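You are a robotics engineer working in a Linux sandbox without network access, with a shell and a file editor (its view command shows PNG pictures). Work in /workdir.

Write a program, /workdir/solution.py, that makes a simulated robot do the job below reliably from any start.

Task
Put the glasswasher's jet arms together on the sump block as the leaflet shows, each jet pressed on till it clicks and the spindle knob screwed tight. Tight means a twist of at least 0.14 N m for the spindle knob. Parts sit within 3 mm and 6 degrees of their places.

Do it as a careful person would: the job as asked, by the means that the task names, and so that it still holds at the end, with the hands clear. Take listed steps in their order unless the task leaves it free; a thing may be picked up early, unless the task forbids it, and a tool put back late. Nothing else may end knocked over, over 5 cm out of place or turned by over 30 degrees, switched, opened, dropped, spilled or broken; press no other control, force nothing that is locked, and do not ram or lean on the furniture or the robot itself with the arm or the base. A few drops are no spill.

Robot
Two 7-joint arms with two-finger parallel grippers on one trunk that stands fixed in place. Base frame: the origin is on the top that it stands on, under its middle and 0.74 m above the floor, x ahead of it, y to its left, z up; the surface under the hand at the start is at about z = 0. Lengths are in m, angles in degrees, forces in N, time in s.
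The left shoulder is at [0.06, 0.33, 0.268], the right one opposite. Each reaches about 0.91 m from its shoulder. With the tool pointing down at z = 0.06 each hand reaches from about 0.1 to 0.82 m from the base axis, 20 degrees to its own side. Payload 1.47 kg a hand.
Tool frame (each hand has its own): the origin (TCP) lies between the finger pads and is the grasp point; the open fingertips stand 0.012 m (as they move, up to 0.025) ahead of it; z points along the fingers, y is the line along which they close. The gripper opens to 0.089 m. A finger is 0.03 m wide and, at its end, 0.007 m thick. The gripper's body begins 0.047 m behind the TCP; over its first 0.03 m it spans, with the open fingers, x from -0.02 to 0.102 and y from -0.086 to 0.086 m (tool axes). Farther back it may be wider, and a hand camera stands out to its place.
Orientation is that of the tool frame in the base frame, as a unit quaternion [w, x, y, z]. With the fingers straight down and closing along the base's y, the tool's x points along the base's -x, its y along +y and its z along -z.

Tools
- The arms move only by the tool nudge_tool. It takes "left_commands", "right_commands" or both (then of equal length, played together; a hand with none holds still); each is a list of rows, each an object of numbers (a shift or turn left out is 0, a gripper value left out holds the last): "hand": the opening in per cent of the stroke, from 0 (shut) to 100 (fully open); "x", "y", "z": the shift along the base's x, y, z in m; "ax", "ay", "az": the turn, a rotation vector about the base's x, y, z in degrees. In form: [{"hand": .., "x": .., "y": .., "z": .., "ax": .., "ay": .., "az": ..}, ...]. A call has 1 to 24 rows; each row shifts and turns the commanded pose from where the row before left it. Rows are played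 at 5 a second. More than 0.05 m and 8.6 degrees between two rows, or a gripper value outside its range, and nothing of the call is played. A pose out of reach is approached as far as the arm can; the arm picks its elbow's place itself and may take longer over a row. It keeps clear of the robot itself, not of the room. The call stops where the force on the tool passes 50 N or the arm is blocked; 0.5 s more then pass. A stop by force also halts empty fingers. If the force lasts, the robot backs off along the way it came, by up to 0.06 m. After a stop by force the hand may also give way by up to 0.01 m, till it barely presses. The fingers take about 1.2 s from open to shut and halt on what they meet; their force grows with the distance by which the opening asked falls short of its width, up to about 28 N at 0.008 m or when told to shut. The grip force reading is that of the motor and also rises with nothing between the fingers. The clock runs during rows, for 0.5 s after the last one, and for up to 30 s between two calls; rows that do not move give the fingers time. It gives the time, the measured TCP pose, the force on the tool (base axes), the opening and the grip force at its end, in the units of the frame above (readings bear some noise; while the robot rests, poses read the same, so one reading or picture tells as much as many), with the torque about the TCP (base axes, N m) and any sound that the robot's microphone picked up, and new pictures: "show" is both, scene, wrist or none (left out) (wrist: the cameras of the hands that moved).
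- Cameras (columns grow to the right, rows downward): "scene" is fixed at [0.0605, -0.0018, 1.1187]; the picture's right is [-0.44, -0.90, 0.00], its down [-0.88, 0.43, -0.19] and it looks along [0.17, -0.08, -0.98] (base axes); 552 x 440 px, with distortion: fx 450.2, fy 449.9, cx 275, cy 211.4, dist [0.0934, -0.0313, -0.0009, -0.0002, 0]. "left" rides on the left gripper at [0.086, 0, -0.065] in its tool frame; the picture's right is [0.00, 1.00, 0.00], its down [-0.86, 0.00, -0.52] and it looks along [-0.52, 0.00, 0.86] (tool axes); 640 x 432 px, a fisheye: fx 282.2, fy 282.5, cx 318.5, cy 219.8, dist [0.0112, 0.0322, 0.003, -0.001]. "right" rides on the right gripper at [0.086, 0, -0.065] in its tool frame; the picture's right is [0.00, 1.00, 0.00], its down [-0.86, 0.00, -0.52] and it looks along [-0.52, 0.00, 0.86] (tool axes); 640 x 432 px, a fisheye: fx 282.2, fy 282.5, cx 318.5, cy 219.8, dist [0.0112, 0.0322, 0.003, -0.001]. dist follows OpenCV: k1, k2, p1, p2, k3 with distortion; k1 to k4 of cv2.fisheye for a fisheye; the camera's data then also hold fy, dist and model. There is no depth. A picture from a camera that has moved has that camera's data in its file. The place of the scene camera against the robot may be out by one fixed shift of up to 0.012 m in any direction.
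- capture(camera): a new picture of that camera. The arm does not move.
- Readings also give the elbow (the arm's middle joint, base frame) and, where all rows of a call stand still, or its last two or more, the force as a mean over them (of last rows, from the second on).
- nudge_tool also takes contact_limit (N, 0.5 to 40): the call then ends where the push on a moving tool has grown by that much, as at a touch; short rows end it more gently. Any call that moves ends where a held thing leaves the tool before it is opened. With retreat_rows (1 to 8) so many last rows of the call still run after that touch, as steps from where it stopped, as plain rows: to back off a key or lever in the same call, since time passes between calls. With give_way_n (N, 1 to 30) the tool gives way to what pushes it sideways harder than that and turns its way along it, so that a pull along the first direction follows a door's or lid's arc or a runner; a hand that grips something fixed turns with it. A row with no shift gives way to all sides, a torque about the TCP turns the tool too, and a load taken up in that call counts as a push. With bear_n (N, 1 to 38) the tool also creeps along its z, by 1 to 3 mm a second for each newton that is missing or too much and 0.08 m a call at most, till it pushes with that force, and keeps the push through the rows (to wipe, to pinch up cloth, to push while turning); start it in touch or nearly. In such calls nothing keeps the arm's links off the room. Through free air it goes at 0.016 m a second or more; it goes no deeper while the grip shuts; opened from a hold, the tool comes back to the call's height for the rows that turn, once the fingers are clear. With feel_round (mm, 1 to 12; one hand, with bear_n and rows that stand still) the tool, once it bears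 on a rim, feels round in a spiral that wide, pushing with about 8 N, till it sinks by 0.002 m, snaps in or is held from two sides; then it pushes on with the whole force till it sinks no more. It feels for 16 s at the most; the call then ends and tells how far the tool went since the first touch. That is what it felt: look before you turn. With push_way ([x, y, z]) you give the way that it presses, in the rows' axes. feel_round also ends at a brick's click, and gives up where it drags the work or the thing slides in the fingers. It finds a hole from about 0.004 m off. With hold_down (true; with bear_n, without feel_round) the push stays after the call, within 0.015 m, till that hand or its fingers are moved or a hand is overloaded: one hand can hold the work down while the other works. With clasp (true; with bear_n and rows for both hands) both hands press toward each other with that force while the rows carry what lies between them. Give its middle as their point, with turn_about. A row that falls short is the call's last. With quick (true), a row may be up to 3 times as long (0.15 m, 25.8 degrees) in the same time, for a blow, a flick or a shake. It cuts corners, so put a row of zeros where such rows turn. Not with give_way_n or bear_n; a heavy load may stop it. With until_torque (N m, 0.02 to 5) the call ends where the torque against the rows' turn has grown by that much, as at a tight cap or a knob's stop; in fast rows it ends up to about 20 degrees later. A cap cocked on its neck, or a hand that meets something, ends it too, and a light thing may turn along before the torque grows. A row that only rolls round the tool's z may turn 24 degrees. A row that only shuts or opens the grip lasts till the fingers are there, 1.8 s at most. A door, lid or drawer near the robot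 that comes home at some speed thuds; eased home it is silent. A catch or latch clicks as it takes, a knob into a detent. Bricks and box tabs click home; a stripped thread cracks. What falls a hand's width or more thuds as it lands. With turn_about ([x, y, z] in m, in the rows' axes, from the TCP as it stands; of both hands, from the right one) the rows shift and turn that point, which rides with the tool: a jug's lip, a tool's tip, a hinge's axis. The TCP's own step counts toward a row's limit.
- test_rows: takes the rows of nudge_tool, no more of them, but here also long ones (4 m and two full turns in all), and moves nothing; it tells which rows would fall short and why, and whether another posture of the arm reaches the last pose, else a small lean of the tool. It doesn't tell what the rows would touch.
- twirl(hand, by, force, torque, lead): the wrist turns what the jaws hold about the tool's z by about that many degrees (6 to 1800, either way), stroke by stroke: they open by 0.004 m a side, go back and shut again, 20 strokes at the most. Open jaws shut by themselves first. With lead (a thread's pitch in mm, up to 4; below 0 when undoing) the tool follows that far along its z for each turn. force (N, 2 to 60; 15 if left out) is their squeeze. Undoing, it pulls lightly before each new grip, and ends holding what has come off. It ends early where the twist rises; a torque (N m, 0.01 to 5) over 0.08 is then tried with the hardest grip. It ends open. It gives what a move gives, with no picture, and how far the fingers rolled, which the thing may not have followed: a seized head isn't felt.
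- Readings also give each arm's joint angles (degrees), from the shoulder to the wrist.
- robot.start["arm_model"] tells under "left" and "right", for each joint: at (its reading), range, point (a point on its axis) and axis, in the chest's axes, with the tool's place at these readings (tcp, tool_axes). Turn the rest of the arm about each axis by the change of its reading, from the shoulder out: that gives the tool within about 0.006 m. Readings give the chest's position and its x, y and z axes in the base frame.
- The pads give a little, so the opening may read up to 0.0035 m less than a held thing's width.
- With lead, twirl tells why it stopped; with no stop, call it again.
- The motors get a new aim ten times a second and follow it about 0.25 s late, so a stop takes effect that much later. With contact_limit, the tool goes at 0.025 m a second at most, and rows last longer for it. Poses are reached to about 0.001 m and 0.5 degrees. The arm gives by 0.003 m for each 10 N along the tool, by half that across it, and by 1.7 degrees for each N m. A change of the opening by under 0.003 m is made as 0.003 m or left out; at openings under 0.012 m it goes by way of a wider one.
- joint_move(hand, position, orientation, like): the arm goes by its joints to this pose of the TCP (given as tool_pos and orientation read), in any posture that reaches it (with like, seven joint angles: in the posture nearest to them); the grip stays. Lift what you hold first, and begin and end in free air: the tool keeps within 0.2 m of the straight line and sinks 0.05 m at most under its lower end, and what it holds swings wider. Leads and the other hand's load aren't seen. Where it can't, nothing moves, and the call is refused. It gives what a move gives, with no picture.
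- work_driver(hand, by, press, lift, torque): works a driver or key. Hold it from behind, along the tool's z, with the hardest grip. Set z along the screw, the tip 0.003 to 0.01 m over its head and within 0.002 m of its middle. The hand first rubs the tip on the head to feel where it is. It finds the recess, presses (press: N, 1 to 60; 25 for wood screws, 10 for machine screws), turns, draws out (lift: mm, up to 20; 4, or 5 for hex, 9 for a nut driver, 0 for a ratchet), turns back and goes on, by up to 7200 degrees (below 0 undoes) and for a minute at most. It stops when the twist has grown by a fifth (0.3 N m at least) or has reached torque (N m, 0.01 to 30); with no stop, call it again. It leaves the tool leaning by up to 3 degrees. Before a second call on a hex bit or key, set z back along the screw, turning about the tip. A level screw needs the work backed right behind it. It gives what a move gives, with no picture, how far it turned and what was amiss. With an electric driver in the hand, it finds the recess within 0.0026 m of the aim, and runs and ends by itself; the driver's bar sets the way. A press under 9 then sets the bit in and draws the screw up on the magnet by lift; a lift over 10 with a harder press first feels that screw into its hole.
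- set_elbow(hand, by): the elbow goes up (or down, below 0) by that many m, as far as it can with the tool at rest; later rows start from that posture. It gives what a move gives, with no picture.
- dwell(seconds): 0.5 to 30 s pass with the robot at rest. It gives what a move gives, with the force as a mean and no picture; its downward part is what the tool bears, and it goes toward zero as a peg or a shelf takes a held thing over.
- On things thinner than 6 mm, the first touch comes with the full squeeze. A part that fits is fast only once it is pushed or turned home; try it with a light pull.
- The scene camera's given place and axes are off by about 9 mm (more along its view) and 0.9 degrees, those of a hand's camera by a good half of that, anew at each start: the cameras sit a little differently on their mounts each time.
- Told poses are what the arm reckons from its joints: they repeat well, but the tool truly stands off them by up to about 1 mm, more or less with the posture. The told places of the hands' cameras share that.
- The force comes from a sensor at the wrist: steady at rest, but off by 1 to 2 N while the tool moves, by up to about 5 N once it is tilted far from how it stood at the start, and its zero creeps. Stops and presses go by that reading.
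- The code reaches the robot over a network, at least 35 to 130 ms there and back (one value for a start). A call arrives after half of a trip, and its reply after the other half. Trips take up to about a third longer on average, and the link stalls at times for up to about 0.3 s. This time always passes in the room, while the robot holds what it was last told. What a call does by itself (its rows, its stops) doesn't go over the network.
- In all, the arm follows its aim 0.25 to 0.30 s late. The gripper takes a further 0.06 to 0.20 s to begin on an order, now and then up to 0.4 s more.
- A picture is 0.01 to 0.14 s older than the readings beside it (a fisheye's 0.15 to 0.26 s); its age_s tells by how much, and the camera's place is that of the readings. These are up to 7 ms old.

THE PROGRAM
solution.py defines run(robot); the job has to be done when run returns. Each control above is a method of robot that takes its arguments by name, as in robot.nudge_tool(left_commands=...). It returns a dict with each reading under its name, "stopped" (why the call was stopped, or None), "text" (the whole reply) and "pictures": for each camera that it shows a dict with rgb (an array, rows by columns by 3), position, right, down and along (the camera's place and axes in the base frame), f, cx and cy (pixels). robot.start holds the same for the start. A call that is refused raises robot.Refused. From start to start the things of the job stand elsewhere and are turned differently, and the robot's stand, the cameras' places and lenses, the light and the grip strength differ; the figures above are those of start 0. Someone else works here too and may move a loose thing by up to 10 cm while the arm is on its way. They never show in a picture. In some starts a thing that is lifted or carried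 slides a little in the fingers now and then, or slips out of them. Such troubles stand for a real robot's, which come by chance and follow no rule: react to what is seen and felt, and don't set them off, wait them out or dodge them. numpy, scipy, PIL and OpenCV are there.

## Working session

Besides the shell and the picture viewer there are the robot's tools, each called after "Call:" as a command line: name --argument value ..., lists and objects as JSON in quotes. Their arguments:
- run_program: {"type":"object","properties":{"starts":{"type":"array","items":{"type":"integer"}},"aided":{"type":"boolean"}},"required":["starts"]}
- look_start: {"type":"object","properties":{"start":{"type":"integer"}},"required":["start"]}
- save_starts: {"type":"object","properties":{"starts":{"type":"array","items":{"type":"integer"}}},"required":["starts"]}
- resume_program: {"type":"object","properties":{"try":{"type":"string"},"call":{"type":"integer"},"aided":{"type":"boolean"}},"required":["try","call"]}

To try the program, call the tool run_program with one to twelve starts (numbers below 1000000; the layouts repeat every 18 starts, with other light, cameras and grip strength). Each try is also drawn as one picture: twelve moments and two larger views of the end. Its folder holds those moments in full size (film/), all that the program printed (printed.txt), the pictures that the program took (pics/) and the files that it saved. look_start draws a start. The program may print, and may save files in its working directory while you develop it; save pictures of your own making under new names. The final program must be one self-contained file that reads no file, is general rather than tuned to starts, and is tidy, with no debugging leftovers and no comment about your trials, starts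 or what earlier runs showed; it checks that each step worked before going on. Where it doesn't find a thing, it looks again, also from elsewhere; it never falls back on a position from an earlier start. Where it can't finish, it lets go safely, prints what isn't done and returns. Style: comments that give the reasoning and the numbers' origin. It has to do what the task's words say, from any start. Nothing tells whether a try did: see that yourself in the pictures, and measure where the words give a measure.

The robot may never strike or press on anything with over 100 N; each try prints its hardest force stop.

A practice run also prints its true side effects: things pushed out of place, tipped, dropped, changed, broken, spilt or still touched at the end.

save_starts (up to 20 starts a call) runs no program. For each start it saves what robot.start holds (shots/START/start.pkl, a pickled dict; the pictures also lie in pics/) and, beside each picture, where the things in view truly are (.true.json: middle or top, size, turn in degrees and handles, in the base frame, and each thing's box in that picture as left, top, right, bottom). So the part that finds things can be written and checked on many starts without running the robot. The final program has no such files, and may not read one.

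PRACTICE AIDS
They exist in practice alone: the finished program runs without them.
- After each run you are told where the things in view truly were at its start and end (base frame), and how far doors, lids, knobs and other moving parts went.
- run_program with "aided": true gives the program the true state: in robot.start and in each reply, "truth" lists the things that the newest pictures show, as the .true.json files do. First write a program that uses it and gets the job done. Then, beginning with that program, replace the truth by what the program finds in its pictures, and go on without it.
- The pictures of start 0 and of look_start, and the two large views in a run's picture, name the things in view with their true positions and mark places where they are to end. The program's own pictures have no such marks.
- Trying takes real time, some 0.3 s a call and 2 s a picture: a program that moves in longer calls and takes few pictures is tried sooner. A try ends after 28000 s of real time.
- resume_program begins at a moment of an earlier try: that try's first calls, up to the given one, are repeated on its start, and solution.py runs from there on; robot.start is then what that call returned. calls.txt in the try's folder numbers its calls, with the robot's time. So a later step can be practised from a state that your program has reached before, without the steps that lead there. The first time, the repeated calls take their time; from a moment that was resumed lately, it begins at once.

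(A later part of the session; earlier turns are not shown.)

```bash
cd /workdir && cat src/g_hand.py src/h_room.py
```

```text
# ------------------------------------------------------------------------------------- hands

class Kinematics:
    """One arm's joints, from the model that the robot gives at the start."""

    def __init__(self, start, side):
        model = start["arm_model"][side]
        axes, origin = np.array(start["chest axes"], float).T, np.array(start["chest position"])
        self.at = np.radians(model["at"])
        # Near the end of the wrist's roll, or with the wrist straight, the arm swings its elbow.
        limits = np.array(model["range"]) + np.outer([4, 4, 4, 3, 4, 4, 18], (1, -1))
        limits[[2, 4]], limits[5, 0] = ((-30, 30), (-100, 100)), 15
        self.low, self.high = np.radians(limits).T
        self.points = np.array(model["point"]) @ axes.T + origin
        self.axes = unit(np.array(model["axis"]) @ axes.T)
        self.tcp = axes @ model["tcp"] + origin
        self.tool = Rotation.from_matrix(axes @ np.array(model["tool_axes"]).T).as_matrix()
        self.shoulder = self.points[1]

    def forward(self, joints):
        """The tool's place and axes, and each joint's point and axis."""
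        rot, shift, points, axes = np.eye(3), np.zeros(3), [], []
        turns = Rotation.from_rotvec(self.axes * (joints - self.at)[:, None]).as_matrix()
        for point, axis, turned in zip(self.points, self.axes, turns):
            points.append(rot @ point + shift)
            axes.append(rot @ axis)
            rot = rot @ turned
            shift = points[-1] - rot @ point
        return rot @ self.tcp + shift, rot @ self.tool, np.array(points), np.array(axes)

    def drift(self, joints):
        """How far the tool is pushed sideways for each mm that a push from below lifts it.

        It is the joints that give. Taken as equal springs they overstate the drift by about half.
        """
        tcp, _, points, axes = self.forward(joints)
        slopes = np.cross(axes, tcp - points)
        give = slopes.T @ slopes[:, 2]
        return 0.65 * vec(give[:2], 0) / give[2]

    def solve(self, pos, rot):
        """Joint angles for a pose, with the elbow above the arm as its own control likes it."""
        joints = np.radians([0.0, -20, 0, 130, 0, 65, 0])
        swing = bearing(pos - self.shoulder) - bearing(self.forward(joints)[0] - self.shoulder)
        joints[0] = math.radians(wrap(swing)) * np.sign(self.axes[0, 2])
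        _, tool, _, axes = self.forward(joints)
        joints[6] = np.clip(Rotation.from_matrix(rot @ tool.T).as_rotvec() @ axes[6], -3, 3)
        ease = vec(1, 1, 0.3, 1, 1, 1, 1)       # the third joint is the one that swings the elbow
        for _ in range(30):
            tcp, tool, points, axes = self.forward(joints)
            miss = np.r_[pos - tcp, 0.2 * Rotation.from_matrix(rot @ tool.T).as_rotvec()]
            if np.linalg.norm(miss) < 2e-4:
                return joints if (joints > self.low).all() and (joints < self.high).all() else None
            slopes = np.vstack([np.cross(axes, tcp - points).T, 0.2 * axes.T]) * ease
            step = ease * (slopes.T @ np.linalg.solve(slopes @ slopes.T + 1e-4 * np.eye(6), miss))
            joints = joints + step * min(1, 0.3 / np.abs(step).max())
        return None


class Hand:
    """An arm with its gripper and camera."""

    def __init__(self, robot, side):
        self.robot, self.side = robot, side
        self.arm = Kinematics(robot.start, side)
        self.mount = np.zeros(6)
        self.load = None        # what it holds, as a Thing in the tool frame
        self.lean = 0           # the lean with which it took that
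        self.girth = 0.0        # the opening at which it holds that
        self.heard = ""
        self.note(robot.start)
        self.aim = self.pos, self.rot       # the commanded pose, to which rows are added

    def note(self, reply):
        self.reply = reply
        self.pos = np.array(reply[self.side + "_tool_pos"])
        w, x, y, z = reply[self.side + "_orientation"]
        self.rot = Rotation.from_quat([x, y, z, w]).as_matrix()
        self.width = reply[self.side + "_width"]
        self.force = np.array(reply[self.side + "_contact_force"])
        self.joints = np.radians(reply[self.side + "_joint angles"])
        self.heard += str(reply.get("heard", ""))
        return reply

    def check_grip(self):
        if self.load and self.width < self.girth - 0.003:
            name, self.girth = self.load.kind.name, self.width
            # On a thing the grip reads 20 N or more; fingers that are still closing read next to none.
            if self.width > 0.003 and self.reply[self.side + "_grasp_force"] > 10:
                raise Trouble(f"the {name} has slid in the fingers")
            self.load = None
            raise Trouble(f"the {name} is no longer between the fingers")

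    def play(self, rows, **options):
        """Plays rows; tells whether they ran to their end."""
        for first in range(0, len(rows), 24):
            commands = {self.side + "_commands": rows[first:first + 24]}
            reply = self.note(self.robot.nudge_tool(**commands, **options))
            stopped = reply["stopped"] or "out of reach" in reply["text"]
            if stopped or "bear_n" in options:
                self.aim = self.pos, self.rot
            self.check_grip()
            if stopped:
                return False
        return True

    def rows(self, *poses, step=0.04):
        """Rows in straight lines through the poses, within the limits of 0.05 m and 8.6 degrees."""
        rows, here = [], self.aim
        for pos, rot in poses:
            shift = pos - here[0]
            spin = Rotation.from_matrix(rot @ here[1].T).as_rotvec(degrees=True)
            count = math.ceil(max(np.linalg.norm(shift) / step, np.linalg.norm(spin) / 8, 1e-6))
            rows += [dict(zip(("x", "y", "z", "ax", "ay", "az"),
                              (vec(shift, spin) / count).tolist()))] * count
            here = pos, rot
        return rows

    def reaches(self, *poses):
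        """Whether the robot itself would follow straight lines through the poses."""
        rows = self.rows(*poses, step=0.3)[:24]
        return "fall short" not in self.robot.test_rows(**{self.side + "_commands": rows})["text"]

    def try_move(self, pos, rot=None, step=0.04, **options):
        pose = pos, self.aim[1] if rot is None else rot
        rows = self.rows(pose, step=step)
        self.aim = pose
        return self.play(rows, **options)

    def move(self, pos, rot=None):
        if not self.try_move(pos, rot) and np.linalg.norm(self.pos - pos) > 0.003:
            raise HeldUp(f"the {self.side} hand was held up on its way")

    def straddle(self, pos, rot, kind):
        """Goes down with a finger on either side of a part."""
        if not self.try_move(pos, rot, contact_limit=5) and self.pos[2] > pos[2] + 0.002:
            raise Trouble(f"the fingers met something beside the {kind.name}")

    def lower(self, depth, force, step=0.04):
        """Goes straight down by `depth`, or till it meets that force."""
        return self.try_move(self.aim[0] - depth * UP, step=step, contact_limit=force)

    def press_home(self, depth, force):
        """Goes down by up to `depth` and presses till something snaps, or with that force.

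        Gives whether it snapped, and how far under its first height it ended.
        """
        self.play([{}])
        top, idle, self.heard = self.pos[2], self.force[2], ""
        self.lower(depth, 3, step=0.0015)
        # Left to itself the arm would drift outward as it gives and drag the work along. So it
        # goes in steps of 3 mm, about 4 N each, and aims as far inward as it is made to drift.
        start, drift = self.aim[0], self.arm.drift(self.joints)
        for push in np.arange(0.003, 0.04, 0.003):
            aim = start - push * UP
            if ("snap" in self.heard or self.force[2] - idle > force or top - self.pos[2] > depth + 0.005
                    or not self.try_move(aim - drift * (self.pos[2] - aim[2] - 0.001))):
                break
        # The arm is wound up like a spring, and would jump down if the fingers opened now.
        bottom = self.pos[2]
        self.try_move(vec(start[:2], bottom + 0.002))
        return "snap" in self.heard, top - bottom

    def twirl(self, torque, lead):
        """Screws on what stands between the fingers for a minute; tells whether it got that tight."""
        reply = self.note(self.robot.twirl(hand=self.side, by=1800, force=20, torque=torque, lead=lead))
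        self.aim = self.pos, self.rot
        if self.width < 0.003:
            raise Trouble("there is nothing to turn between the fingers")
        return "torque asked" in str(reply["stopped"])

    def set_opening(self, width):
        self.play([{"hand": float(np.clip(100 * width / STROKE, 0, 100))}])

    def swing(self, joints):
        """Goes to a posture by the joints; tells whether it got there."""
        pos, rot = self.arm.forward(joints)[:2]
        x, y, z, w = Rotation.from_matrix(rot).as_quat().tolist()
        try:
            stopped = self.note(self.robot.joint_move(
                hand=self.side, position=pos.tolist(), orientation=[w, x, y, z],
                like=np.degrees(joints).tolist()))["stopped"]
        except self.robot.Refused:
            return False
        self.aim = (self.pos, self.rot) if stopped else (pos, rot)
        self.check_grip()
        return not stopped

    def look(self):
        # A still row first, since the fisheye's picture is up to 0.26 s old.
        self.play([{}])
        picture = self.robot.capture(camera=self.side)["pictures"][self.side]
        return View(picture, self.pos, self.rot, self.width, self.mount)

    def held(self):
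        """Its load in the base frame."""
        return Thing(self.load.kind, self.pos + self.rot @ self.load.pos, self.rot @ self.load.rot)

    def hold(self, thing):
        self.load, self.girth = thing.seen_from(self.pos, self.rot), self.width


# ---------------------------------------------------------------------------- keeping clear
# What is in the way is kept as balls, rows of (x, y, z, radius); most are bare points.

def balls(points, radius=0.0):
    points = np.reshape(points, (-1, 3))
    return np.c_[points, np.full(len(points), radius)]


def surface(thing):
    """Points on a thing, close enough together that no finger gets between them."""
    kind = thing.kind
    if isinstance(kind, Round):
        radii, heights = np.array(kind.profile, float).T / 1000
        levels = np.union1d(heights, np.arange(0, kind.height, 0.012))
        edges = join(*(arc(np.interp(z, heights, radii), z, count=24) for z in levels))
    elif isinstance(kind, JetArm):
        tip = vec(kind.reach + CAP_LENGTH, kind.half_widths[1], kind.height)
        edges = join(arm_edges(kind), *(line(tip * (a, -1, 1), tip * (a, 1, 1), 5) for a in (-1, 1)))
    elif kind == "block":
        edges = join(block_edges(), block_edges() * (1.06, 1.11, 0.15), arc(0.021, BOSS_TOP),
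                     *(arc(0.006, z, count=8) for z in np.arange(SPINDLE_TOP, BOSS_TOP, -0.01)))
    else:
        half = vec(0, LEAFLET_WIDTH / 2, 0)
        slope = np.linspace(vec(0, 0, 0.004), vec(LEAFLET_DEPTH, 0, LEAFLET_HEIGHT), 40)
        edges = join(*(line(at - half, at + half, 36) for at in slope))
    return balls(thing.carry(edges[:, 0]))


def fixtures(hands, bench):
    """The walls at the bench's edges, the camera mast and the arms' own bases."""
    far, right, left = bench
    corners = [vec(-0.1, right, 0), vec(far, right, 0), vec(far, left, 0), vec(-0.1, left, 0)]
    found = [balls(line(a + z * UP, b + z * UP, int(apart(a, b) / 0.025))[:, 0])
             for a, b in zip(corners, corners[1:]) for z in np.arange(0.02, 0.7, 0.04)]
    # The mast is 5 cm in radius at its foot. The robot's own control keeps 75 mm from a base's axis.
    found.append(balls(arc(0.05, 0.05, count=60)[:, 0]))
    for pos, radius, height in [(np.zeros(3), 0.035, 0.8)] + [
            (hand.arm.shoulder * (1, 1, 0), 0.073, 0.3) for hand in hands]:
        found.append(balls(pos + np.arange(0, height, 0.015)[:, None] * UP, radius))
    return np.vstack(found)


def load_box(load):
    points = surface(load)[:, :3]
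    low, high = points.min(0), points.max(0)
    return [(low[0], high[0], low[1], high[1], high[2])]


def clearance(obstacles, pos, rot, boxes):
    """The least distance between boxes in the tool frame and the obstacles, up to 5 cm."""
    local = (obstacles[:, :3] - pos) @ rot
    # Even at travel height the gripper ends 0.45 m up; what is higher only matters to the arm.
    near = (np.abs(local[:, :2]) < 0.25).all(1) & (obstacles[:, 2] < 0.45)
    x, y, z = local[near].T[:, :, None]
    x0, x1, y0, y1, front = np.transpose(boxes)
    gaps = np.maximum([np.maximum(x0 - x, x - x1), np.maximum(y0 - y, y - y1), z - front], 0)
    return (np.linalg.norm(gaps, axis=0) - obstacles[near, 3:]).min(initial=0.05)


def links(arm, joints):
    """Balls along an arm from its elbow to its wrist; its tubes and joints are 0.11 m thick."""
    points = arm.forward(joints)[2]
    return balls([np.linspace(points[a], points[b], 6) for a, b in ((3, 5), (5, 6))], 0.055)


def arm_clearance(obstacles, arm, joints):
    own = links(arm, joints)
    underside = (own[:, 2] - own[:, 3]).min()
    # The arm is bound to stand close to its own base, and keeps clear of that by itself.
    high = obstacles[(obstacles[:, 2] + obstacles[:, 3] > underside - 0.05)
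                     & (np.hypot(*(obstacles[:, :2] - arm.shoulder[:2]).T) > 0.01)]
    gaps = np.linalg.norm(high[:, None, :3] - own[:, :3], axis=-1) - high[:, 3:] - own[:, 3]
    return gaps.min(initial=underside)


def parking(hand, walls=None):
    """Joints that fold an arm away, as far to its own side as the walls allow, if they are known."""
    for swing in (10,) if walls is None else (65, 50, 35, 20, 10):
        yaw = swing if hand.side == "left" else -swing
        pos, rot = vec(hand.arm.shoulder[:2], 0.33) + 0.27 * heading(yaw), pointing_down(yaw + 180)
        if swing == 10 or clearance(walls, pos, rot, gripper_boxes(STROKE)) > 0.03:
            return hand.arm.solve(pos, rot)


def resting_arm(arm, joints):
    """An arm as an obstacle to the other one, with its gripper and camera."""
    pos, rot, points, axes = arm.forward(joints)
    gripper = [pos + rot @ vec(x, 0, z) for x, z in ((0, -0.02), (0, -0.1), (0.06, -0.08))]
    # The shoulder's and the elbow's motors stand out sideways from the upper arm.
    upper = [np.linspace(arm.shoulder, points[3], 7) + side * axes[1] for side in (-0.06, 0, 0.06)]
    # The robot's own control wants some room between its arms.
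    return np.vstack([balls(upper, 0.058), links(arm, joints), balls(gripper, 0.075)]) + (0, 0, 0, 0.008)


def lowest(pos, rot, boxes):
    """The height of the boxes' lowest corner."""
    x0, x1, y0, y1, front = np.transpose(boxes)
    corners = np.array([(x, y, front) for x in (x0, x1) for y in (y0, y1)])
    return pos[2] + np.einsum("i,cib->cb", rot[2], corners).min()


# A swing by the joints may sink 5 cm; from this height it still clears the spindle with the
# longest load. The lower ones are for the edge of an arm's reach.
TRAVEL_HEIGHTS = (0.29, 0.25, 0.22)


def way_out(rot):
    """How a hand draws back for each metre that it rises: along its own axis, if that is steep."""
    back = -rot[:, 2]
    return vec(back[:2] / max(back[2], 2 * math.hypot(*back[:2])), 1)


@dataclass
class Approach:
    """A way for a hand to come down to a pose in a straight line."""
    hand: Hand
    pos: np.ndarray
    rot: np.ndarray
    posture: np.ndarray     # the joints at travel height
    opening: float

    def back(self, rise):
        """The place on the way in that lies so much higher."""
        return self.pos + rise * way_out(self.rot)


def posture_over(arm, pos, rot):
    """The joints that hold the tool at travel height, drawn back from a pose."""
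    for height in TRAVEL_HEIGHTS:
        joints = arm.solve(pos + (height - pos[2]) * way_out(rot), rot)
        if joints is not None:
            return joints
    return None


def approaches(hand, poses, opening, obstacles, least=0.002):
    """The poses that a hand can come down to with this opening, the best first.

    `poses` are (place, axes, penalty); a penalty of 1 weighs as much as 1 mm less room.
    """
    rated, boxes = [], gripper_boxes(opening)
    for pos, rot, penalty in poses:
        # The wrist is in the middle of its range when the camera looks back at the shoulder.
        roll = abs(wrap(yaw_of(rot) - bearing(hand.arm.shoulder - pos)))
        if roll < 165 and apart(pos, hand.arm.shoulder) < 0.85 and lowest(pos, rot, boxes[10:]) > 0.008:
            room = clearance(obstacles, pos, rot, boxes)
            if room >= least:
                rated.append((penalty + roll / 60 - 1000 * min(room, 0.012), pos, rot))
    for _, pos, rot in sorted(rated, key=lambda entry: entry[0]):
        joints = hand.arm.solve(pos, rot)
        way = Approach(hand, pos, rot, None if joints is None else posture_over(hand.arm, pos, rot), opening)
        if (way.posture is not None
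                and min(arm_clearance(obstacles, hand.arm, at) for at in (joints, way.posture)) > 0.005
                and min(clearance(obstacles, way.back(rise), rot, boxes)
                        for rise in np.arange(0.03, 0.2, 0.03)) >= least):
            yield way


def grip_pose(part, yaw, lean=0.0):
    """Where the tool has to stand to hold a part by its sides."""
    kind, rot, slant = part.kind, pointing_down(yaw, lean), abs(math.sin(math.radians(lean)))
    tips = rot[:, 2] * tip_lead(2 * kind.radius)
    if part.fallen:
        # Its foot has to stand out past the fingers, so that it can be set down on it.
        along = 0.012 + math.sin(math.radians(part.tilt)) * max(0.0045, kind.height - 0.024)
        return vec(part.pos[:2], 0.0015 + 0.0165 * slant) + along * heading(part.yaw) - tips, rot
    # A leaning finger comes down on one corner, so the part is taken nearer to that corner.
    offset = 0.014 * np.clip(lean / 35, -1, 1)
    return part.pos + (kind.grip + (0.0165 - abs(offset)) * slant) * UP - offset * rot[:, 0] - tips, rot


def girth(part, pos):
    """How wide a part is between fingers that stand at a place."""
    kind, beyond = part.kind, abs(part.local(pos)[0]) - 0.0165
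    return kind.width_at(beyond) if isinstance(kind, JetArm) and beyond > kind.radius else 2 * kind.radius


def landing_pose(load, pos, yaw, lean):
    """Where the tool has to stand for its load to touch the bench with its foot over a place."""
    rot = pointing_down(yaw, lean)
    drop = min(load.pos @ rot[2], (surface(load)[:, :3] @ rot[2]).min(),
               lowest(np.zeros(3), rot, gripper_boxes(2 * load.kind.radius)[:10]) - 0.001)
    return vec((pos - rot @ load.pos)[:2], -drop), rot


def tool_pose(load, pos, yaw, tilt=np.eye(3)):
    """Where the tool has to stand for its load to stand at a place, upright or so tilted."""
    rot = tilt @ turn("z", yaw) @ load.rot.T
    return pos - rot @ load.pos, rot


def under_fingertips(kind, lean):
    """A part as it stands to a hand that presses on its top with shut fingers and this lean."""
    rot = pointing_down(0, lean)
    # Leaning fingers press with their lower corner; off the part's axis that would make it jam.
    contact = rot @ vec(0.014 * np.sign(lean), 0, tip_lead(0))
    return standing(kind, (0, 0, 0)).seen_from(kind.height * UP - contact, rot)


def load_of(kind, lean):
    """How a part will sit in a hand that takes it with this lean."""
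    part = standing(kind, (0, 0, 0))
    return part.seen_from(*grip_pose(part, 0, lean))
```

```bash
cd /workdir && cat src/j_job.py
```

```text
# ------------------------------------------------------------------------------------- the job

# Where each hand looks from, 0.28 m up: x, y and the way its camera faces. Together they show all
# that the hands can reach. The second round looks past whatever hid a part from the first.
LOOKOUTS = (
    {"left": ((0.35, 0.25, 90), (0.45, 0.10, 0), (0.42, 0.22, 180), (0.30, 0.05, 180), (0.33, 0.05, -90)),
     "right": ((0.33, -0.45, -90), (0.42, -0.20, 0), (0.33, -0.30, 90), (0.30, -0.15, 180),
               (0.42, -0.42, 180))},
    {"left": ((0.40, 0.35, 135), (0.45, 0.28, 45), (0.20, 0.08, -135), (0.45, 0.00, -135)),
     "right": ((0.42, -0.40, -45), (0.20, -0.55, -135), (0.20, -0.08, 135), (0.45, -0.30, 135))})

ATTEMPTS = 6


class Job:
    def __init__(self, robot):
        self.robot = robot
        self.hands = [Hand(robot, side) for side in ("left", "right")]
        self.scene = Scene(self.hands)

    # -- getting about

    def route(self, hand, posture, obstacles):
        """Postures that lead to this one clear of the obstacles, or None."""
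        arm, obstacles = hand.arm, obstacles[obstacles[:, 2] > 0.1]
        boxes = np.vstack([gripper_boxes(hand.width)] + ([load_box(hand.load)] if hand.load else []))

        def room(joints):
            return min(clearance(obstacles, *arm.forward(joints)[:2], boxes),
                       arm_clearance(obstacles, arm, joints))

        def havens(joints):
            """Postures with the same roll in which the wrist has room: drawn in, or out in front."""
            return [[np.r_[joints[0], inner, joints[6]]], [np.r_[joints[0] / 2, joints[1:]]],
                    [np.r_[0, inner, joints[6]]]]

        inner = arm.solve(vec(arm.shoulder[:2] + (0.27, 0), 0.33), pointing_down(180))[1:6]
        start, least = hand.joints, min(0.02, room(hand.joints) - 0.002, room(posture) - 0.002)
        if room(posture) < 0.002:
            return None
        for vias in sorted((a + b for a, b in product([[]] + havens(start), [[]] + havens(posture))), key=len):
            legs = list(zip([start] + vias, vias + [posture]))
            if all(room(joints) >= least for a, b in legs for joints in np.linspace(a, b, 14)):
                # A swing has to keep near the straight line, so a long one is made in parts.
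                return [joints for a, b in legs
                        for joints in np.linspace(a, b, 2 + int(abs(a[0] - b[0]) / 1.2))[1:]]
        return None

    def swing(self, hand, posture, obstacles):
        if np.abs(hand.joints - posture).max() < 0.02:
            return True
        route = [posture] if obstacles is None else self.route(hand, posture, obstacles)
        return route is not None and all(hand.swing(joints) for joints in route)

    def travel(self, hand, posture):
        """Parks the other arm and goes to a posture at travel height; tells whether it got there."""
        scene, idle = self.scene, self.scene.other(hand)
        # Before the first look nothing is known, but nothing on the bench is as high as the hands.
        if scene.fixed is None:
            return self.swing(idle, scene.parked[idle], None) and self.swing(hand, posture, None)
        self.swing(idle, scene.parked[idle], scene.obstacles(idle))
        return self.swing(hand, posture, scene.obstacles(hand))

    def go_over(self, ways):
        """Travels to the first of the approaches that the robot accepts, and gives it."""
        refused = []
        for way in ways:
            # What the robot refuses at one pose, it also refuses within 5 cm and 25 degrees of it.
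            if any(way.hand is other.hand and apart(way.pos, other.pos) < 0.05
                   and np.trace(way.rot.T @ other.rot) > 2.8 for other in refused):
                continue
            if self.travel(way.hand, way.posture):
                if not way.hand.load:
                    way.hand.set_opening(way.opening)
                if way.hand.reaches((way.pos, way.rot)):
                    return way
            refused.append(way)
            if len(refused) == 8:
                break
        return None

    def rise(self, hand):
        """Draws a hand back along its own axis to travel height."""
        posture = posture_over(hand.arm, *hand.aim)
        if hand.pos[2] < TRAVEL_HEIGHTS[-1] - 0.005:
            top = hand.arm.forward(posture)[0] if posture is not None else vec(hand.pos[:2], 0.25)
            hand.try_move(top)

    # -- looking

    def look_round(self, lookouts):
        """Pictures from the lookouts. The first round also calibrates each hand's camera."""
        views, first = [], self.scene.fixed is None
        for hand in self.hands:
            own = []
            for (x, y, yaw), opening in zip(lookouts[hand.side], (1, 0.55, 0.25, 1, 1)):
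                posture = hand.arm.solve(vec(x, y, 0.28), pointing_down(yaw))
                if posture is not None and self.travel(hand, posture):
                    hand.set_opening(STROKE * (opening if first else 1))
                    own.append(hand.look())
            if first:
                hand.mount = calibrate(own)
                for view in own:
                    view.set_mount(hand.mount)
            views += own
        return views

    def survey(self):
        """Finds the block and all the loose parts, looking again from elsewhere if need be."""
        scene, views = self.scene, []
        for lookouts in LOOKOUTS:
            views += self.look_round(lookouts)
            found = scene.find_all(views)
            if found and not scene.missing():
                return
        if not found:
            raise Trouble("the sump block or the leaflet is not to be seen")

    def check_load(self, hand, view):
        """Measures how the load sits between the fingers; gives the picture of what lies beyond."""
        held, axes = hand.held(), turn("z", yaw_of(hand.rot))
        turns = (0, 0, 0) if isinstance(held.kind, Round) else (0, 0.5, 2)
        seen, worth = fit_thing([view], held, (0.002, 0.0004, 0, *turns), axes=axes)
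        slid, rival = fit_thing([view], held, (0.002, 0.0004, 0.002, *turns),
                                ((0, 0.005, 0.001), (2, 0.006, 0.001)), axes)
        # One picture tells the height too poorly to fit a part by, so one that has slid is taken anew.
        if rival > max(1.9 * worth, 0.5):
            hand.hold(slid)
            raise Trouble(f"the {held.kind.name} has slid in the fingers")
        if max(worth, rival) < 0.3:
            raise Trouble(f"the {held.kind.name} sits askew in the fingers")
        hand.hold(seen)
        return view.past([seen])

    def measure_block(self, view, edges=edges_of, span=0.006):
        turns = 1 if edges is edges_of else 0
        return fit_thing([view.past(view.screens + self.scene.fitted())], self.scene.block,
                         (0.002, 0.002, 0, 0, 0, turns), span and ((0, span, 0.001), (1, span, 0.001)), edges=edges)

    def measure_arm(self, step, view, swing):
        """Measures how a mounted arm is turned, which it does freely; gives the arm as it stands."""
        scene, seat = self.scene, self.scene.seat(step)
        arm, worth = fit_thing([view.past(view.screens + scene.fitted(step))], seat,
                               (0.001, 0.002, 0, 0, 0, 3), axes=seat.rot,
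                               search=((1, 0.003, 0.001), (5, swing, swing / 12)))
        if worth < 0.3:
            raise Trouble(f"the {step.kind.name} is not where it was")
        scene.turned[step] += wrap(arm.yaw - seat.yaw)
        return arm

    def check_block(self, view):
        """Makes sure from travel height that the block still stands where it stood."""
        if self.measure_block(view, span=0)[1] < 0.2:
            raise Trouble("the block is not where it was")

    def shows_seated(self, view, step):
        turns = 0 if isinstance(step.kind, Round) else 2
        return fit_thing([view.past(self.scene.fitted())], self.scene.seat(step), (0.001, 0.001, 0.001, 0, 0, turns),
                         ((0, 0.003, 0.001), (1, 0.003, 0.001)))[1] > 0.3

    # -- taking and leaving

    def pick(self, part, way):
        """Takes a part, unless a close look calls for a new plan; tells whether it did."""
        hand, kind = way.hand, part.kind
        grip = 0 if part.fallen else kind.grip
        # With the fingertips 7 cm up nothing on the bench can touch them, even if it has moved.
        hand.move(way.back(0.07 - grip), way.rot)
        seen = find_again(hand.look(), part)
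        if not seen:
            raise Trouble(f"the {kind.name} is not where it was")
        same = seen.rot[:, 2] @ part.rot[:, 2] > math.cos(math.radians(15))
        spin = turn("z", wrap(seen.yaw - part.yaw))
        way.pos, way.rot = seen.pos + spin @ (way.pos - part.pos), spin @ way.rot
        part.pos, part.rot = seen.pos, seen.rot
        if not same or not hand.reaches((way.pos, way.rot)):
            self.rise(hand)
            return False
        if not part.fallen:
            part.rot = turn("z", yaw_of(way.rot))       # its x is taken to run along the camera's view
        hand.lean = round(lean_of(way.rot))
        hand.move(way.back(surface(part)[:, 2].max() + 0.005 - grip), way.rot)
        hand.straddle(way.pos, way.rot, kind)
        hand.set_opening(0)
        # The pads give, so a held thing reads up to 3.5 mm narrower than it is.
        if not -0.005 < hand.width - girth(part, hand.pos) < 0.003:
            hand.set_opening(max(way.opening, hand.width + 0.006))
            raise Trouble(f"the fingers did not close on the {kind.name} as they should")
        self.scene.loose.remove(part)
        hand.hold(part)
        hand.load.pos[1] = 0        # the jaws centre it
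        self.rise(hand)
        return True

    def let_go(self, hand):
        part, hand.load = hand.held(), None
        hand.set_opening(hand.width + 0.011)
        return part

    def set_down(self, hand, lean, holds):
        """Leaves the load where one of the `holds` can take it, or else where this hand can."""
        way = self.go_over(way for takers in (holds, [(hand, 0)]) if takers
                           for way in self.scene.ways_to_set_down(hand, lean, takers))
        if not way:
            raise Trouble(f"there is no free place for the {hand.load.kind.name}")
        # A load that has slid may hang lower than it is thought to.
        hand.move(way.back(0.025), way.rot)
        hand.move(way.pos + 0.018 * UP)
        hand.lower(0.020, 3, step=0.002)
        self.scene.loose.append(settled(self.let_go(hand)))
        self.rise(hand)

    def follow(self, plans, holds):
        """Follows the first plan that the robot accepts; gives the hand if that keeps the part."""
        for part, ways, landing in plans:
            way = self.go_over(ways)
            if way:
                if self.pick(part, way) and landing is not None:
                    self.set_down(way.hand, landing, holds)
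                return way.hand if way.hand.load else None
        raise Trouble("no hand can take the part")

    def fetch(self, step):
        """Takes a part for this step in such a way that it can be fitted; gives the hand."""
        holds = self.scene.holds_for(step)
        if not holds or not self.scene.parts(step.kind):
            raise Trouble(f"no {step.kind.name} is to be seen" if holds else "no hand reaches the seat")
        # A part that has landed upside down has to be turned three times.
        for _ in range(8):
            hand = self.follow(self.scene.plans_to_fetch(step, holds), holds)
            if hand:
                return hand
        raise Trouble(f"the {step.kind.name} does not come to stand where a hand can take it")

    # -- fitting

    def pose_for(self, hand, step, pos, yaw=None):
        """The tool's pose with the load's foot at a place, tilted as its step needs it."""
        tilt = self.scene.tilt(step)
        yaw = bearing(tilt.T @ hand.held().rot[:, 0]) if yaw is None else yaw
        return tool_pose(hand.load, pos, yaw, tilt)

    def bring(self, hand, step, pos, yaw=None):
        hand.move(*self.pose_for(hand, step, pos, yaw))

    def bring_near(self, hand, step, pos, offsets):
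        """Takes the load off a place by the first offset, ahead and to the left, that has room."""
        obstacles, boxes = self.scene.obstacles(hand), gripper_boxes(hand.width)
        for offset in offsets:
            pose = self.pose_for(hand, step, pos + turn("z", yaw_of(hand.rot)) @ vec(offset, 0))
            if clearance(obstacles, *pose, boxes) > 0.005 and hand.reaches(pose):
                return hand.move(*pose)
        return self.bring(hand, step, pos)

    def sink(self, hand, level):
        """Lowers the load till its foot is on `level`, feeling for the way where it catches."""
        start = hand.pos
        for _ in range(4):
            hand.lower(hand.held().pos[2] - level + 0.001, 4)
            if hand.held().pos[2] > level + 0.003:
                hand.play([{}] * 3, bear_n=10, feel_round=3, push_way=[0, 0, -1])
            # The hole is never that far from where it was seen: the load has slipped off instead.
            if apart(hand.pos, start) > 0.006:
                break
            if hand.held().pos[2] < level + 0.003:
                return
        raise Trouble(f"the {hand.load.kind.name} does not go in")

    def put_in_well(self, hand, step):
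        scene = self.scene
        self.check_block(self.check_load(hand, hand.look()))
        self.bring(hand, step, vec(scene.seat(step).pos[:2], step.entry + 0.02))
        block, worth = self.measure_block(self.check_load(hand, hand.look()))
        if worth > 0.25:
            scene.block = block
        self.bring(hand, step, vec(scene.seat(step).pos[:2], step.entry + 0.005))
        self.sink(hand, step.level)

    def slip_on_spindle(self, hand, step):
        scene, is_arm = self.scene, isinstance(step.kind, JetArm)
        # The load would hide the spindle, so it is first held ahead of it or, if long, beside it.
        self.bring_near(hand, step, vec(scene.block.pos[:2], step.entry + 0.02),
                        [(0.02, 0)] * (not is_arm) + [(0.02, 0.035), (0.02, -0.035)])
        block, worth = self.measure_block(self.check_load(hand, hand.look()), spindle_edges, 0.004)
        if worth < 0.4:
            raise Trouble("the spindle is not where it was")
        scene.block, yaw = block, hand.held().yaw
        if is_arm:
            yaw += wrap(scene.seat(step).yaw - yaw, 180)
        self.bring(hand, step, vec(block.pos[:2], step.entry + 0.005), yaw)
        self.sink(hand, step.release)
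        # The part has half a millimetre of play, so it tells the spindle's place better than a look.
        scene.block.pos = hand.held().pos * (1, 1, 0)

    def tighten(self, step):
        """Screws the knob down from the start of its thread."""
        scene = self.scene
        way = self.go_over(scene.ways_to_twirl(step))
        if not way:
            raise Trouble("no hand reaches the spindle knob")
        hand, halfway = way.hand, (step.level + step.release) / 2
        hand.move(way.back(0.06), way.rot)
        if fit_thing([hand.look()], standing(KNOB, vec(scene.block.pos[:2], halfway)),
                     (0.001, 0.001, 0.003, 0, 0, 0), ((2, 0.007, 0.001),))[1] < 0.35:
            scene.done.remove(step)
            raise Trouble("the spindle knob is not on the spindle")
        hand.move(way.back(0.02))
        for _ in range(6):
            # From 4 mm lower the pads hold the knob however far down it is, and in one call they
            # do not follow it down as far as the slip ring.
            hand.straddle(way.pos - 0.004 * UP, hand.aim[1], KNOB)
            # The job asks for 0.14 N m, and the wrist's reading is good to about 0.04. The thread
            # is M8, with 1.25 mm a turn, and takes about six turns.
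            if hand.twirl(torque=0.24, lead=1.25):
                break
        else:
            raise Trouble("the spindle knob does not get tight")
        # A jammed thread feels tight as well, so a touch on its top has to show that it is down.
        hand.move(way.back(0.022))
        hand.set_opening(0)
        hand.lower(0.02, 3, step=0.002)
        if hand.pos[2] - tip_lead(0) - KNOB.height > halfway:
            raise Trouble("the spindle knob has jammed on its thread")
        self.rise(hand)

    def find_nipple(self, hand, step):
        """Looks at the nipple from close by; gives the place where the jet's foot belongs."""
        scene = self.scene
        # Held over its neighbours and a little ahead, the jet hides nothing of the nipple.
        self.bring_near(hand, step, scene.seat(step).pos + 0.024 * UP, [(0.012, 0)])
        view = self.check_load(hand, hand.look())
        arm = find_crescent(view, self.measure_arm(step.arm, view, 3), step.x)
        near, worth = fit_thing([view.past(view.screens + scene.fitted(step.arm) + [scene.spindle()])], arm,
                                (0.0005, 0.001, 0, 0, 0, 0), axes=arm.rot,
                                edges=lambda thing, view: nipple_edges(thing, step.x, view))
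        return (near if worth > 0.35 else arm).carry(vec(step.x, 0, arm.kind.height))

    def press_on(self, hand, step):
        """Puts a jet over its nipple and presses as hard as the grip bears."""
        view = self.check_load(hand, hand.look())
        self.check_block(view)
        self.measure_arm(step.arm, view, 15)
        # Across the arm a picture is exact; along it, it may miss by as much as the socket allows.
        for along in (0, 0.0015, -0.0015):
            foot = self.find_nipple(hand, step) + along * self.scene.seat(step).rot[:, 0]
            self.bring(hand, step, foot + 0.020 * UP)
            self.bring(hand, step, foot + 0.009 * UP)
            depth = hand.held().pos[2] - step.release
            # At about 24 N the jet would slide between the pads.
            snapped, sunk = hand.press_home(depth + 0.002, 16)
            if snapped:
                self.scene.clicked.append(step)
            # Over the nipple it ends within 2 mm of its seat; on top of it, 5 mm or more.
            if snapped or abs(depth - sunk) < 0.003:
                return
            hand.move(vec(hand.aim[0][:2], hand.aim[0][2] + sunk + 0.011))
        raise Trouble(f"the {step.kind.name} does not go over its nipple")

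    def tamp(self, step):
        """Presses a jet that sits on its nipple home with the shut fingertips."""
        scene = self.scene
        way = self.go_over(scene.ways_to_tamp(step))
        if not way:
            raise Trouble(f"no hand reaches the {step.kind.name}")
        hand, planned = way.hand, scene.seat(step)
        self.measure_arm(step.arm, hand.look(), 15)
        over = way.pos + (step.level - step.release + 0.008) * UP
        for _ in range(3):
            hand.move(over + 0.02 * UP + scene.seat(step).pos - planned.pos, way.rot)
            jet, worth = fit_thing([hand.look()], scene.seat(step), (0.002, 0.002, 0.001, 0, 0, 0),
                                   ((0, 0.004, 0.001), (1, 0.004, 0.001)))
            if worth < 0.35:
                scene.done.remove(step)
                raise Trouble(f"the {step.kind.name} has come off its nipple")
            hand.set_opening(0)
            hand.move(over + (jet.pos - planned.pos) * (1, 1, 0))
            # Clicks take up to about 30 N, and at 45 N the robot counts its arm as blocked.
            if hand.press_home(step.level - step.release + 0.010, 38)[0]:
                scene.clicked.append(step)
                return self.rise(hand)
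            hand.move(hand.aim[0] + 0.025 * UP)
            hand.set_opening(way.opening)
        raise Trouble(f"the {step.kind.name} does not click")

    def clear_ahead(self, step):
        """Before an arm goes on, moves the parts that it would hang over."""
        for part in self.scene.in_the_way(step) if isinstance(step.kind, JetArm) else ():
            holds = self.scene.holds_for([later for later in STEPS if later.kind is part.kind][-1])
            for _ in range(3):
                if holds and part in self.scene.loose:
                    self.follow(self.scene.plans_to_shift(part), holds)

    def put_on(self, hand, step):
        way = self.go_over(self.scene.ways_to_seat(step, hand, hand.load))
        if not way:
            raise HeldUp(f"the {step.kind.name} cannot be brought to its seat")
        if step.arm:
            self.press_on(hand, step)
        elif step.kind in WELLS:
            self.put_in_well(hand, step)
        else:
            self.slip_on_spindle(hand, step)

    def place(self, step):
        scene = self.scene
        self.clear_ahead(step)
        hand = self.fetch(step)
        try:
            self.put_on(hand, step)
        except HeldUp:
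            scene.barred.add((step, hand, hand.lean))
            raise
        self.let_go(hand)
        hand.try_move(hand.aim[0] + 0.06 * way_out(hand.rot))
        # What counts for a jet is its click, and the knob is looked at when it is tightened.
        seated = step.arm or step.kind is KNOB or self.shows_seated(hand.look(), step)
        self.rise(hand)
        if not (seated or self.shows_seated(hand.look(), step)):
            raise Trouble(f"the {step.kind.name} has not stayed on its seat")
        scene.done.append(step)

    def fit(self, step):
        if step not in self.scene.done:
            self.place(step)
        if step.kind is KNOB:
            self.tighten(step)
        elif step.arm and step not in self.scene.clicked:
            self.tamp(step)

    def square(self, step):
        """Turns a mounted arm back to its place by closing the fingers on one end."""
        scene = self.scene
        # The outermost jets are 3 mm off their places once the arm is 1.4 degrees off its own.
        for allowed in (0.5, 0.7, 0.9, 1.1, 1.3):
            way = self.go_over(scene.ways_to_straddle(step))
            if not way:
                raise Trouble(f"no hand reaches the {step.kind.name}")
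            hand = way.hand
            # Measured in one picture, the block and the arm share the camera's errors.
            view = hand.look()
            self.check_block(view)
            block, _ = self.measure_block(view)
            off = wrap(self.measure_arm(step, view, 15).yaw - block.yaw - step.yaw, 180)
            if abs(off) < allowed:
                return
            hand.move(way.back(0.04), way.rot)
            arm = self.measure_arm(step, hand.look(), 3)
            arm.rot = turn("z", -off) @ arm.rot
            pos = way.pos - arm.local(way.pos)[1] * arm.rot[:, 1]
            hand.move(pos + 0.035 * UP)
            if hand.try_move(pos, contact_limit=4):
                hand.set_opening(0)
                hand.set_opening(way.opening)
                scene.turned[step] -= off
            self.rise(hand)
        raise Trouble(f"the {step.kind.name} does not stay in its place")

    # -- the whole

    def free_hands(self):
        for hand in self.hands:
            self.rise(hand)
            if hand.load:
                self.set_down(hand, hand.lean, [])

    def insist(self, action, step):
        """Tries a step again after trouble, each time with empty hands and a fresh look round."""
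        for attempt in range(ATTEMPTS):
            try:
                if attempt or not self.scene.block:
                    self.free_hands()
                    self.survey()
                action(step)
                return True
            except (Trouble, self.robot.Refused) as trouble:
                print(f"Trouble: {trouble}.")
        return False

    def retire(self):
        """Leaves both hands empty and folded away."""
        try:
            self.free_hands()
        except Trouble as trouble:
            print(f"Trouble: {trouble}.")
        for hand in self.hands if self.scene.block else ():
            self.swing(hand, self.scene.parked[hand], self.scene.obstacles(hand))

    def carry_out(self):
        tasks = [(self.fit, step) for step in STEPS] + [(self.square, WASH), (self.square, RINSE)]
        while tasks and self.insist(*tasks[0]):
            del tasks[0]
        self.retire()
        left = ", ".join(f"{action.__name__} the {step.kind.name}" for action, step in tasks)
        print(f"Not done: {left}." if tasks else "The jet arms are put together.")


def run(robot):
    Job(robot).carry_out()
```

```bash
cd /workdir && cat src/i_scene.py
```

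```text
# ----------------------------------------------------------------------- the leaflet's steps

@dataclass(frozen=True, eq=False)
class Step:
    """One part to be fitted, `x` along the thing that takes it and with its foot on `level`."""
    kind: object
    x: float
    level: float
    yaw: float = 0.0        # against the block
    arm: "Step" = None      # for a jet, the step that mounts its arm

    @property
    def entry(self):
        """The height at which its foot first meets what takes it."""
        if self.arm:
            return self.level + NIPPLE_HEIGHT
        return BLOCK_TOP if self.kind in WELLS else SPINDLE_TOP

    @property
    def release(self):
        """The height of its foot when it is let go.

        Below 0.088 the gripper's body would land on the spindle, so from there a part slides down.
        Under a jet, its arm rocks over the rim of the part below, 15 mm from the spindle.
        """
        if self.arm:
            return self.level - (abs(self.x) - 0.015) * math.tan(math.radians(self.arm.kind.play))
        if self.kind is KNOB:
            return THREAD_START
        return self.level if self.x else max(self.level, 0.088)


def jet_steps(kind, arm):
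    return [Step(kind, side * x, arm.level + arm.kind.height, arm=arm)
            for x in arm.kind.nipples for side in (1, -1)]


# Each level on the spindle is the one below plus the height of the part on it.
WASH = Step(WASH_ARM, 0, 0.075)
RINSE = Step(RINSE_ARM, 0, 0.117, yaw=90)
STEPS = [Step(PIPE, WELLS[PIPE][0], WELL_FLOOR), Step(FILTER, WELLS[FILTER][0], WELL_FLOOR),
         Step(RING, 0, BOSS_TOP), WASH, *jet_steps(BLUE_JET, WASH), Step(SPACER, 0, 0.095),
         RINSE, *jet_steps(RED_JET, RINSE), Step(RING, 0, 0.131), Step(KNOB, 0, 0.141)]

# A lean lets a hand reach nearer to its shoulder or farther from it. At 33 and -60 degrees its
# body all but touches the bench. Parts are fitted with a slight one wherever that will do.
LEANS = (0, 8, -8, 15, -15, 22, -22, 28, 33, -45, -55)
FITTING_LEANS = LEANS[:5]
STEEPEST = -60


def strain(hand, pos, lean=0):
    """How awkward a place is for a hand, which is at its best upright and 0.4 m from its shoulder."""
    reach = np.linalg.norm((pos - hand.arm.shoulder)[..., :2], axis=-1)
    return np.maximum(np.abs(reach - 0.4), 0.1) + abs(lean) / 30


class Scene:
    """What is known of the bench, and the ways in which the hands can work on it."""

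    def __init__(self, hands):
        self.hands = hands
        self.block = self.leaflet = self.fixed = None
        self.parked = {hand: parking(hand) for hand in hands}
        self.loose = []
        self.done = []          # the steps whose parts are on the block
        self.clicked = []       # those of them whose jets have clicked
        self.barred = set()     # (step, hand, lean) that the robot refused
        self.turned = {WASH: 0.0, RINSE: 0.0}       # how far each arm has turned off its place

    def seat(self, step):
        """A step's part as it sits once it is fitted."""
        base = self.seat(step.arm) if step.arm else self.block
        return standing(step.kind, vec(base.carry(vec(step.x, 0, 0))[:2], step.level),
                        base.yaw + step.yaw + self.turned.get(step, 0))

    def tilt(self, step):
        """How a part has to be tilted to go on straight: a jet, like its arm under the push."""
        play = math.copysign(step.arm.kind.play, step.x) if step.arm else 0
        return Rotation.from_rotvec(play * self.seat(step).rot[:, 1], degrees=True).as_matrix()

    def fitted(self, but=None):
        return [self.seat(step) for step in self.done if step is not but]

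    def spindle(self):
        return standing(SPINDLE, self.block.pos)

    def needed(self, kind):
        return kind.count - sum(step.kind is kind for step in self.done)

    def missing(self):
        return [kind for kind in (WASH_ARM, RINSE_ARM) + ROUND_KINDS
                if len(self.parts(kind)) < self.needed(kind)]

    def parts(self, kind):
        return [part for part in self.loose if part.kind is kind]

    def other(self, hand):
        return self.hands[hand is self.hands[0]]

    def handiest(self, pos):
        return sorted(self.hands, key=lambda hand: strain(hand, pos))

    def obstacles(self, hand, part=None, step=None):
        """All that is in a hand's way, but for that loose part and the part of that step."""
        things = [self.block] + [thing for thing in self.loose if thing is not part]
        idle = self.other(hand)
        return np.vstack([self.fixed, resting_arm(idle.arm, self.parked[idle])]
                         + [surface(thing) for thing in things + self.fitted(step)])

    def find_all(self, views):
        """Takes in a round of pictures; tells whether they show the block and the leaflet."""
        views = [view.past(self.fitted()) for view in views]
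        # Close looks and touch have told the block's place better than these pictures can.
        stays = self.block and fit_block(views, self.block, 0)[1] > 0.3
        block, leaflet = self.block if stays else find_block(views), self.leaflet or find_leaflet(views)
        if not block or not leaflet:
            return False
        self.block, self.leaflet = block, leaflet
        self.fixed = np.vstack([fixtures(self.hands, find_bench(views)), surface(leaflet)])
        self.parked = {hand: parking(hand, self.fixed) for hand in self.hands}
        self.find_loose([view.past([block] + self.fitted()) for view in views])
        return True

    def find_loose(self, views):
        arms = [find_jet_arm(views, kind) for kind in (WASH_ARM, RINSE_ARM) if self.needed(kind)]
        self.loose = [arm for arm in arms if arm]
        taken = [thing for thing in (self.block, self.leaflet, *self.loose) if thing]
        for fallen in (False, True):
            rated = [pair for kind in ROUND_KINDS if kind in self.missing()
                     for pair in find_round(views, kind, kind.tilts if fallen else (0,), taken)]
            # The pipe and the knob are both black, so the best matches of all kinds choose first.
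            for _, part in sorted(rated, key=lambda pair: -pair[0]):
                if part.kind in self.missing() and not any(covers(other, part.middle) for other in self.loose):
                    self.loose.append(part)

    def ways_to_pick(self, part, hand, lean, also=(), turns=(180, 0), along=0.0):
        """For an arm or a fallen part, `turns` are the hand's possible yaws against its own.

        An arm may be taken so far `along` from its hub.
        """
        obstacles = np.vstack([self.obstacles(hand, part), *also])
        spot = Thing(part.kind, part.carry(vec(along, 0, 0)), part.rot)
        any_yaw = isinstance(part.kind, Round) and not part.fallen
        yaws = range(0, 360, 10) if any_yaw else np.add(part.yaw, turns)
        poses = [(*grip_pose(spot, yaw, lean), 0) for yaw in yaws]
        # A part is found to within a millimetre, so a tight spot may be entered with 3 mm a side.
        for gap in (0.006, 0.003):
            yield from approaches(hand, poses, girth(part, spot.pos) + 2 * gap, obstacles)
        # The pads are wide enough to take it even if they stop 7 mm short.
        poses = [(pos - 0.007 * heading(yaw_of(rot)), rot, 0) for pos, rot, _ in poses if any_yaw]
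        yield from approaches(hand, poses, 2 * (part.kind.radius + 0.003), obstacles)

    # A plan is a part, the ways to pick it, and the lean at which to set it down again, if at all.

    def plans_to_right(self, part):
        """A fallen part is taken with its top toward the camera and set down with the camera high.

        That turns it by up to 75 degrees, and from there it rocks onto its foot by itself. One that
        has fallen beyond its side is first laid on its side.
        """
        by = part.tilt - 90 if part.tilt > 100 else 90
        # The raised corner of a leaning finger has to stay under the part's axis.
        for lean, hand in product((15, 8) if part.kind.radius > 0.01 else (8, 0), self.hands):
            yield part, self.ways_to_pick(part, hand, lean, turns=(180,)), max(lean - by, STEEPEST)

    def plans_to_shift(self, part):
        # The grip bears an arm's weight up to 8 cm from its hub, should the hub be out of reach.
        spots = (0, 0.05, -0.05, 0.08, -0.08) if isinstance(part.kind, JetArm) else (0,)
        for along, lean, hand in product(spots, LEANS[:3] if part.fallen else LEANS, self.handiest(part.pos)):
            yield part, self.ways_to_pick(part, hand, lean, along=along), lean

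    def plans_to_fetch(self, step, holds):
        """Taking a part so that it can be fitted comes first, then what would make that possible."""
        parts, seat = self.parts(step.kind), self.seat(step)
        choices = [(part, hand, lean) for part in parts if not part.fallen for hand, lean in holds]
        choices.sort(key=lambda choice: strain(choice[1], choice[0].pos, choice[2]) + strain(choice[1], seat.pos))
        return chain(((choice[0], self.ways_to_pick(*choice), None) for choice in choices),
                     *(self.plans_to_right(part) for part in parts if part.fallen),
                     *map(self.plans_to_shift, parts))

    def ways_to_seat(self, step, hand, load):
        seat = self.seat(step)
        foot, poses = vec(seat.pos[:2], step.release), []
        for turned in (0, 180) if isinstance(step.kind, JetArm) else range(0, 360, 10):
            # A jet is best held with the fingers on either side of its arm, away from the others.
            penalty = abs(wrap(turned, 180)) / 10 if step.arm else 0
            poses.append((*tool_pose(load, foot, seat.yaw + turned, self.tilt(step)), penalty))
        return approaches(hand, poses, 2 * step.kind.radius + 0.011,
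                          self.obstacles(hand, step=step.arm))

    def holds_for(self, step):
        """The hands and leans with which a step's part could be fitted."""
        refused = {hand for barred, hand, _ in self.barred if barred is step}
        for hands, leans in product(([hand for hand in self.hands if hand not in refused], self.hands),
                                    (FITTING_LEANS, LEANS[:7])):
            holds = [(hand, lean) for lean in leans for hand in hands
                     if (step, hand, lean) not in self.barred
                     and any(self.ways_to_seat(step, hand, load_of(step.kind, lean)))]
            if holds:
                break
        return holds

    def ways_to_tamp(self, step):
        """Ways down onto a jet's top. Flat fingertips keep it straight, so lean counts the most."""
        for lean, hand in product(LEANS[:9], self.handiest(self.seat(step).pos)):
            yield from self.ways_to_seat(step, hand, under_fingertips(step.kind, lean))

    def ways_to_twirl(self, step):
        for hand in self.handiest(self.block.pos):
            yield from self.ways_to_seat(step, hand, load_of(step.kind, 0))

    def ways_to_straddle(self, step):
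        """Ways down with a finger on either side of a mounted arm's end, where it ought to be."""
        kind, hub, yaw = step.kind, self.seat(step).pos, self.block.yaw + step.yaw
        along = kind.reach - 0.03
        off = along * math.radians(abs(self.turned[step]))
        opening = min(kind.width_at(along) + 2 * (off + 0.01), STROKE)
        ends = [standing(kind, hub + along * heading(way), way) for way in (yaw, yaw + 180)]
        for hand, end, lean in sorted(product(self.hands, ends, FITTING_LEANS),
                                      key=lambda entry: strain(entry[0], entry[1].pos, entry[2])):
            # With the camera facing the hub, the picture shows the whole arm and the block.
            poses = [(*grip_pose(end, end.yaw + 180, lean), 0), (*grip_pose(end, end.yaw, lean), 5)]
            yield from approaches(hand, poses, opening, self.obstacles(hand, step=step))

    def ways_to_set_down(self, hand, lean, holds):
        """Ways to free places where the load can be righted or taken with one of the `holds`."""
        load, kind, obstacles = hand.load, hand.load.kind, self.obstacles(hand)
        low = obstacles[obstacles[:, 2] < 0.2]
        places = np.mgrid[0.12:0.6:0.03, -0.6:0.6:0.03, 0:1].reshape(3, -1).T
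        room = np.array([(np.hypot(*(low[:, :2] - place[:2]).T) - low[:, 3]).min() for place in places])
        # The jet arms will sweep 0.14 m round the spindle; a hand needs 5 cm more to come down.
        room = np.minimum(room, np.linalg.norm(places - self.block.pos, axis=1) - 0.15)
        effort = strain(hand, places) + np.min([strain(taker, places, lean) for taker, lean in holds], 0)
        for index in np.argsort(0.2 * effort - np.minimum(room, 0.08))[:60]:
            place = places[index]
            if room[index] < kind.radius + 0.015 or covers(self.leaflet, place):
                continue
            poses = [(*landing_pose(load, place, yaw, lean), 0) for yaw in range(0, 360, 15)]
            for way in approaches(hand, poses, 2 * kind.radius + 0.011, obstacles, 0.006):
                part = settled(Thing(kind, place, way.rot @ load.rot))
                onward = ((ways for _, ways, _ in self.plans_to_right(part)) if part.fallen
                          else (self.ways_to_pick(part, *hold) for hold in holds))
                if clearance(obstacles, way.pos, way.rot, load_box(load)) > 0.02 and any(map(any, onward)):
                    yield way
                    break

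    def in_the_way(self, step):
        """Loose parts that no hand could come down on once this step's arm is on the spindle."""
        seat = self.seat(step)
        # The arm turns a few degrees as it is worked on, and its jets stand on top of it.
        arm = [surface(standing(step.kind, seat.pos + rise * UP, seat.yaw + turned))
               for turned in (-8, 0, 8) for rise in (0, 0.012)]
        return [part for part in self.loose if part.kind is not step.kind
                and apart(part.pos, seat.pos) < 0.25
                and not any(any(self.ways_to_pick(part, hand, lean, arm))
                            for lean in LEANS[:3] for hand in self.hands)]
```

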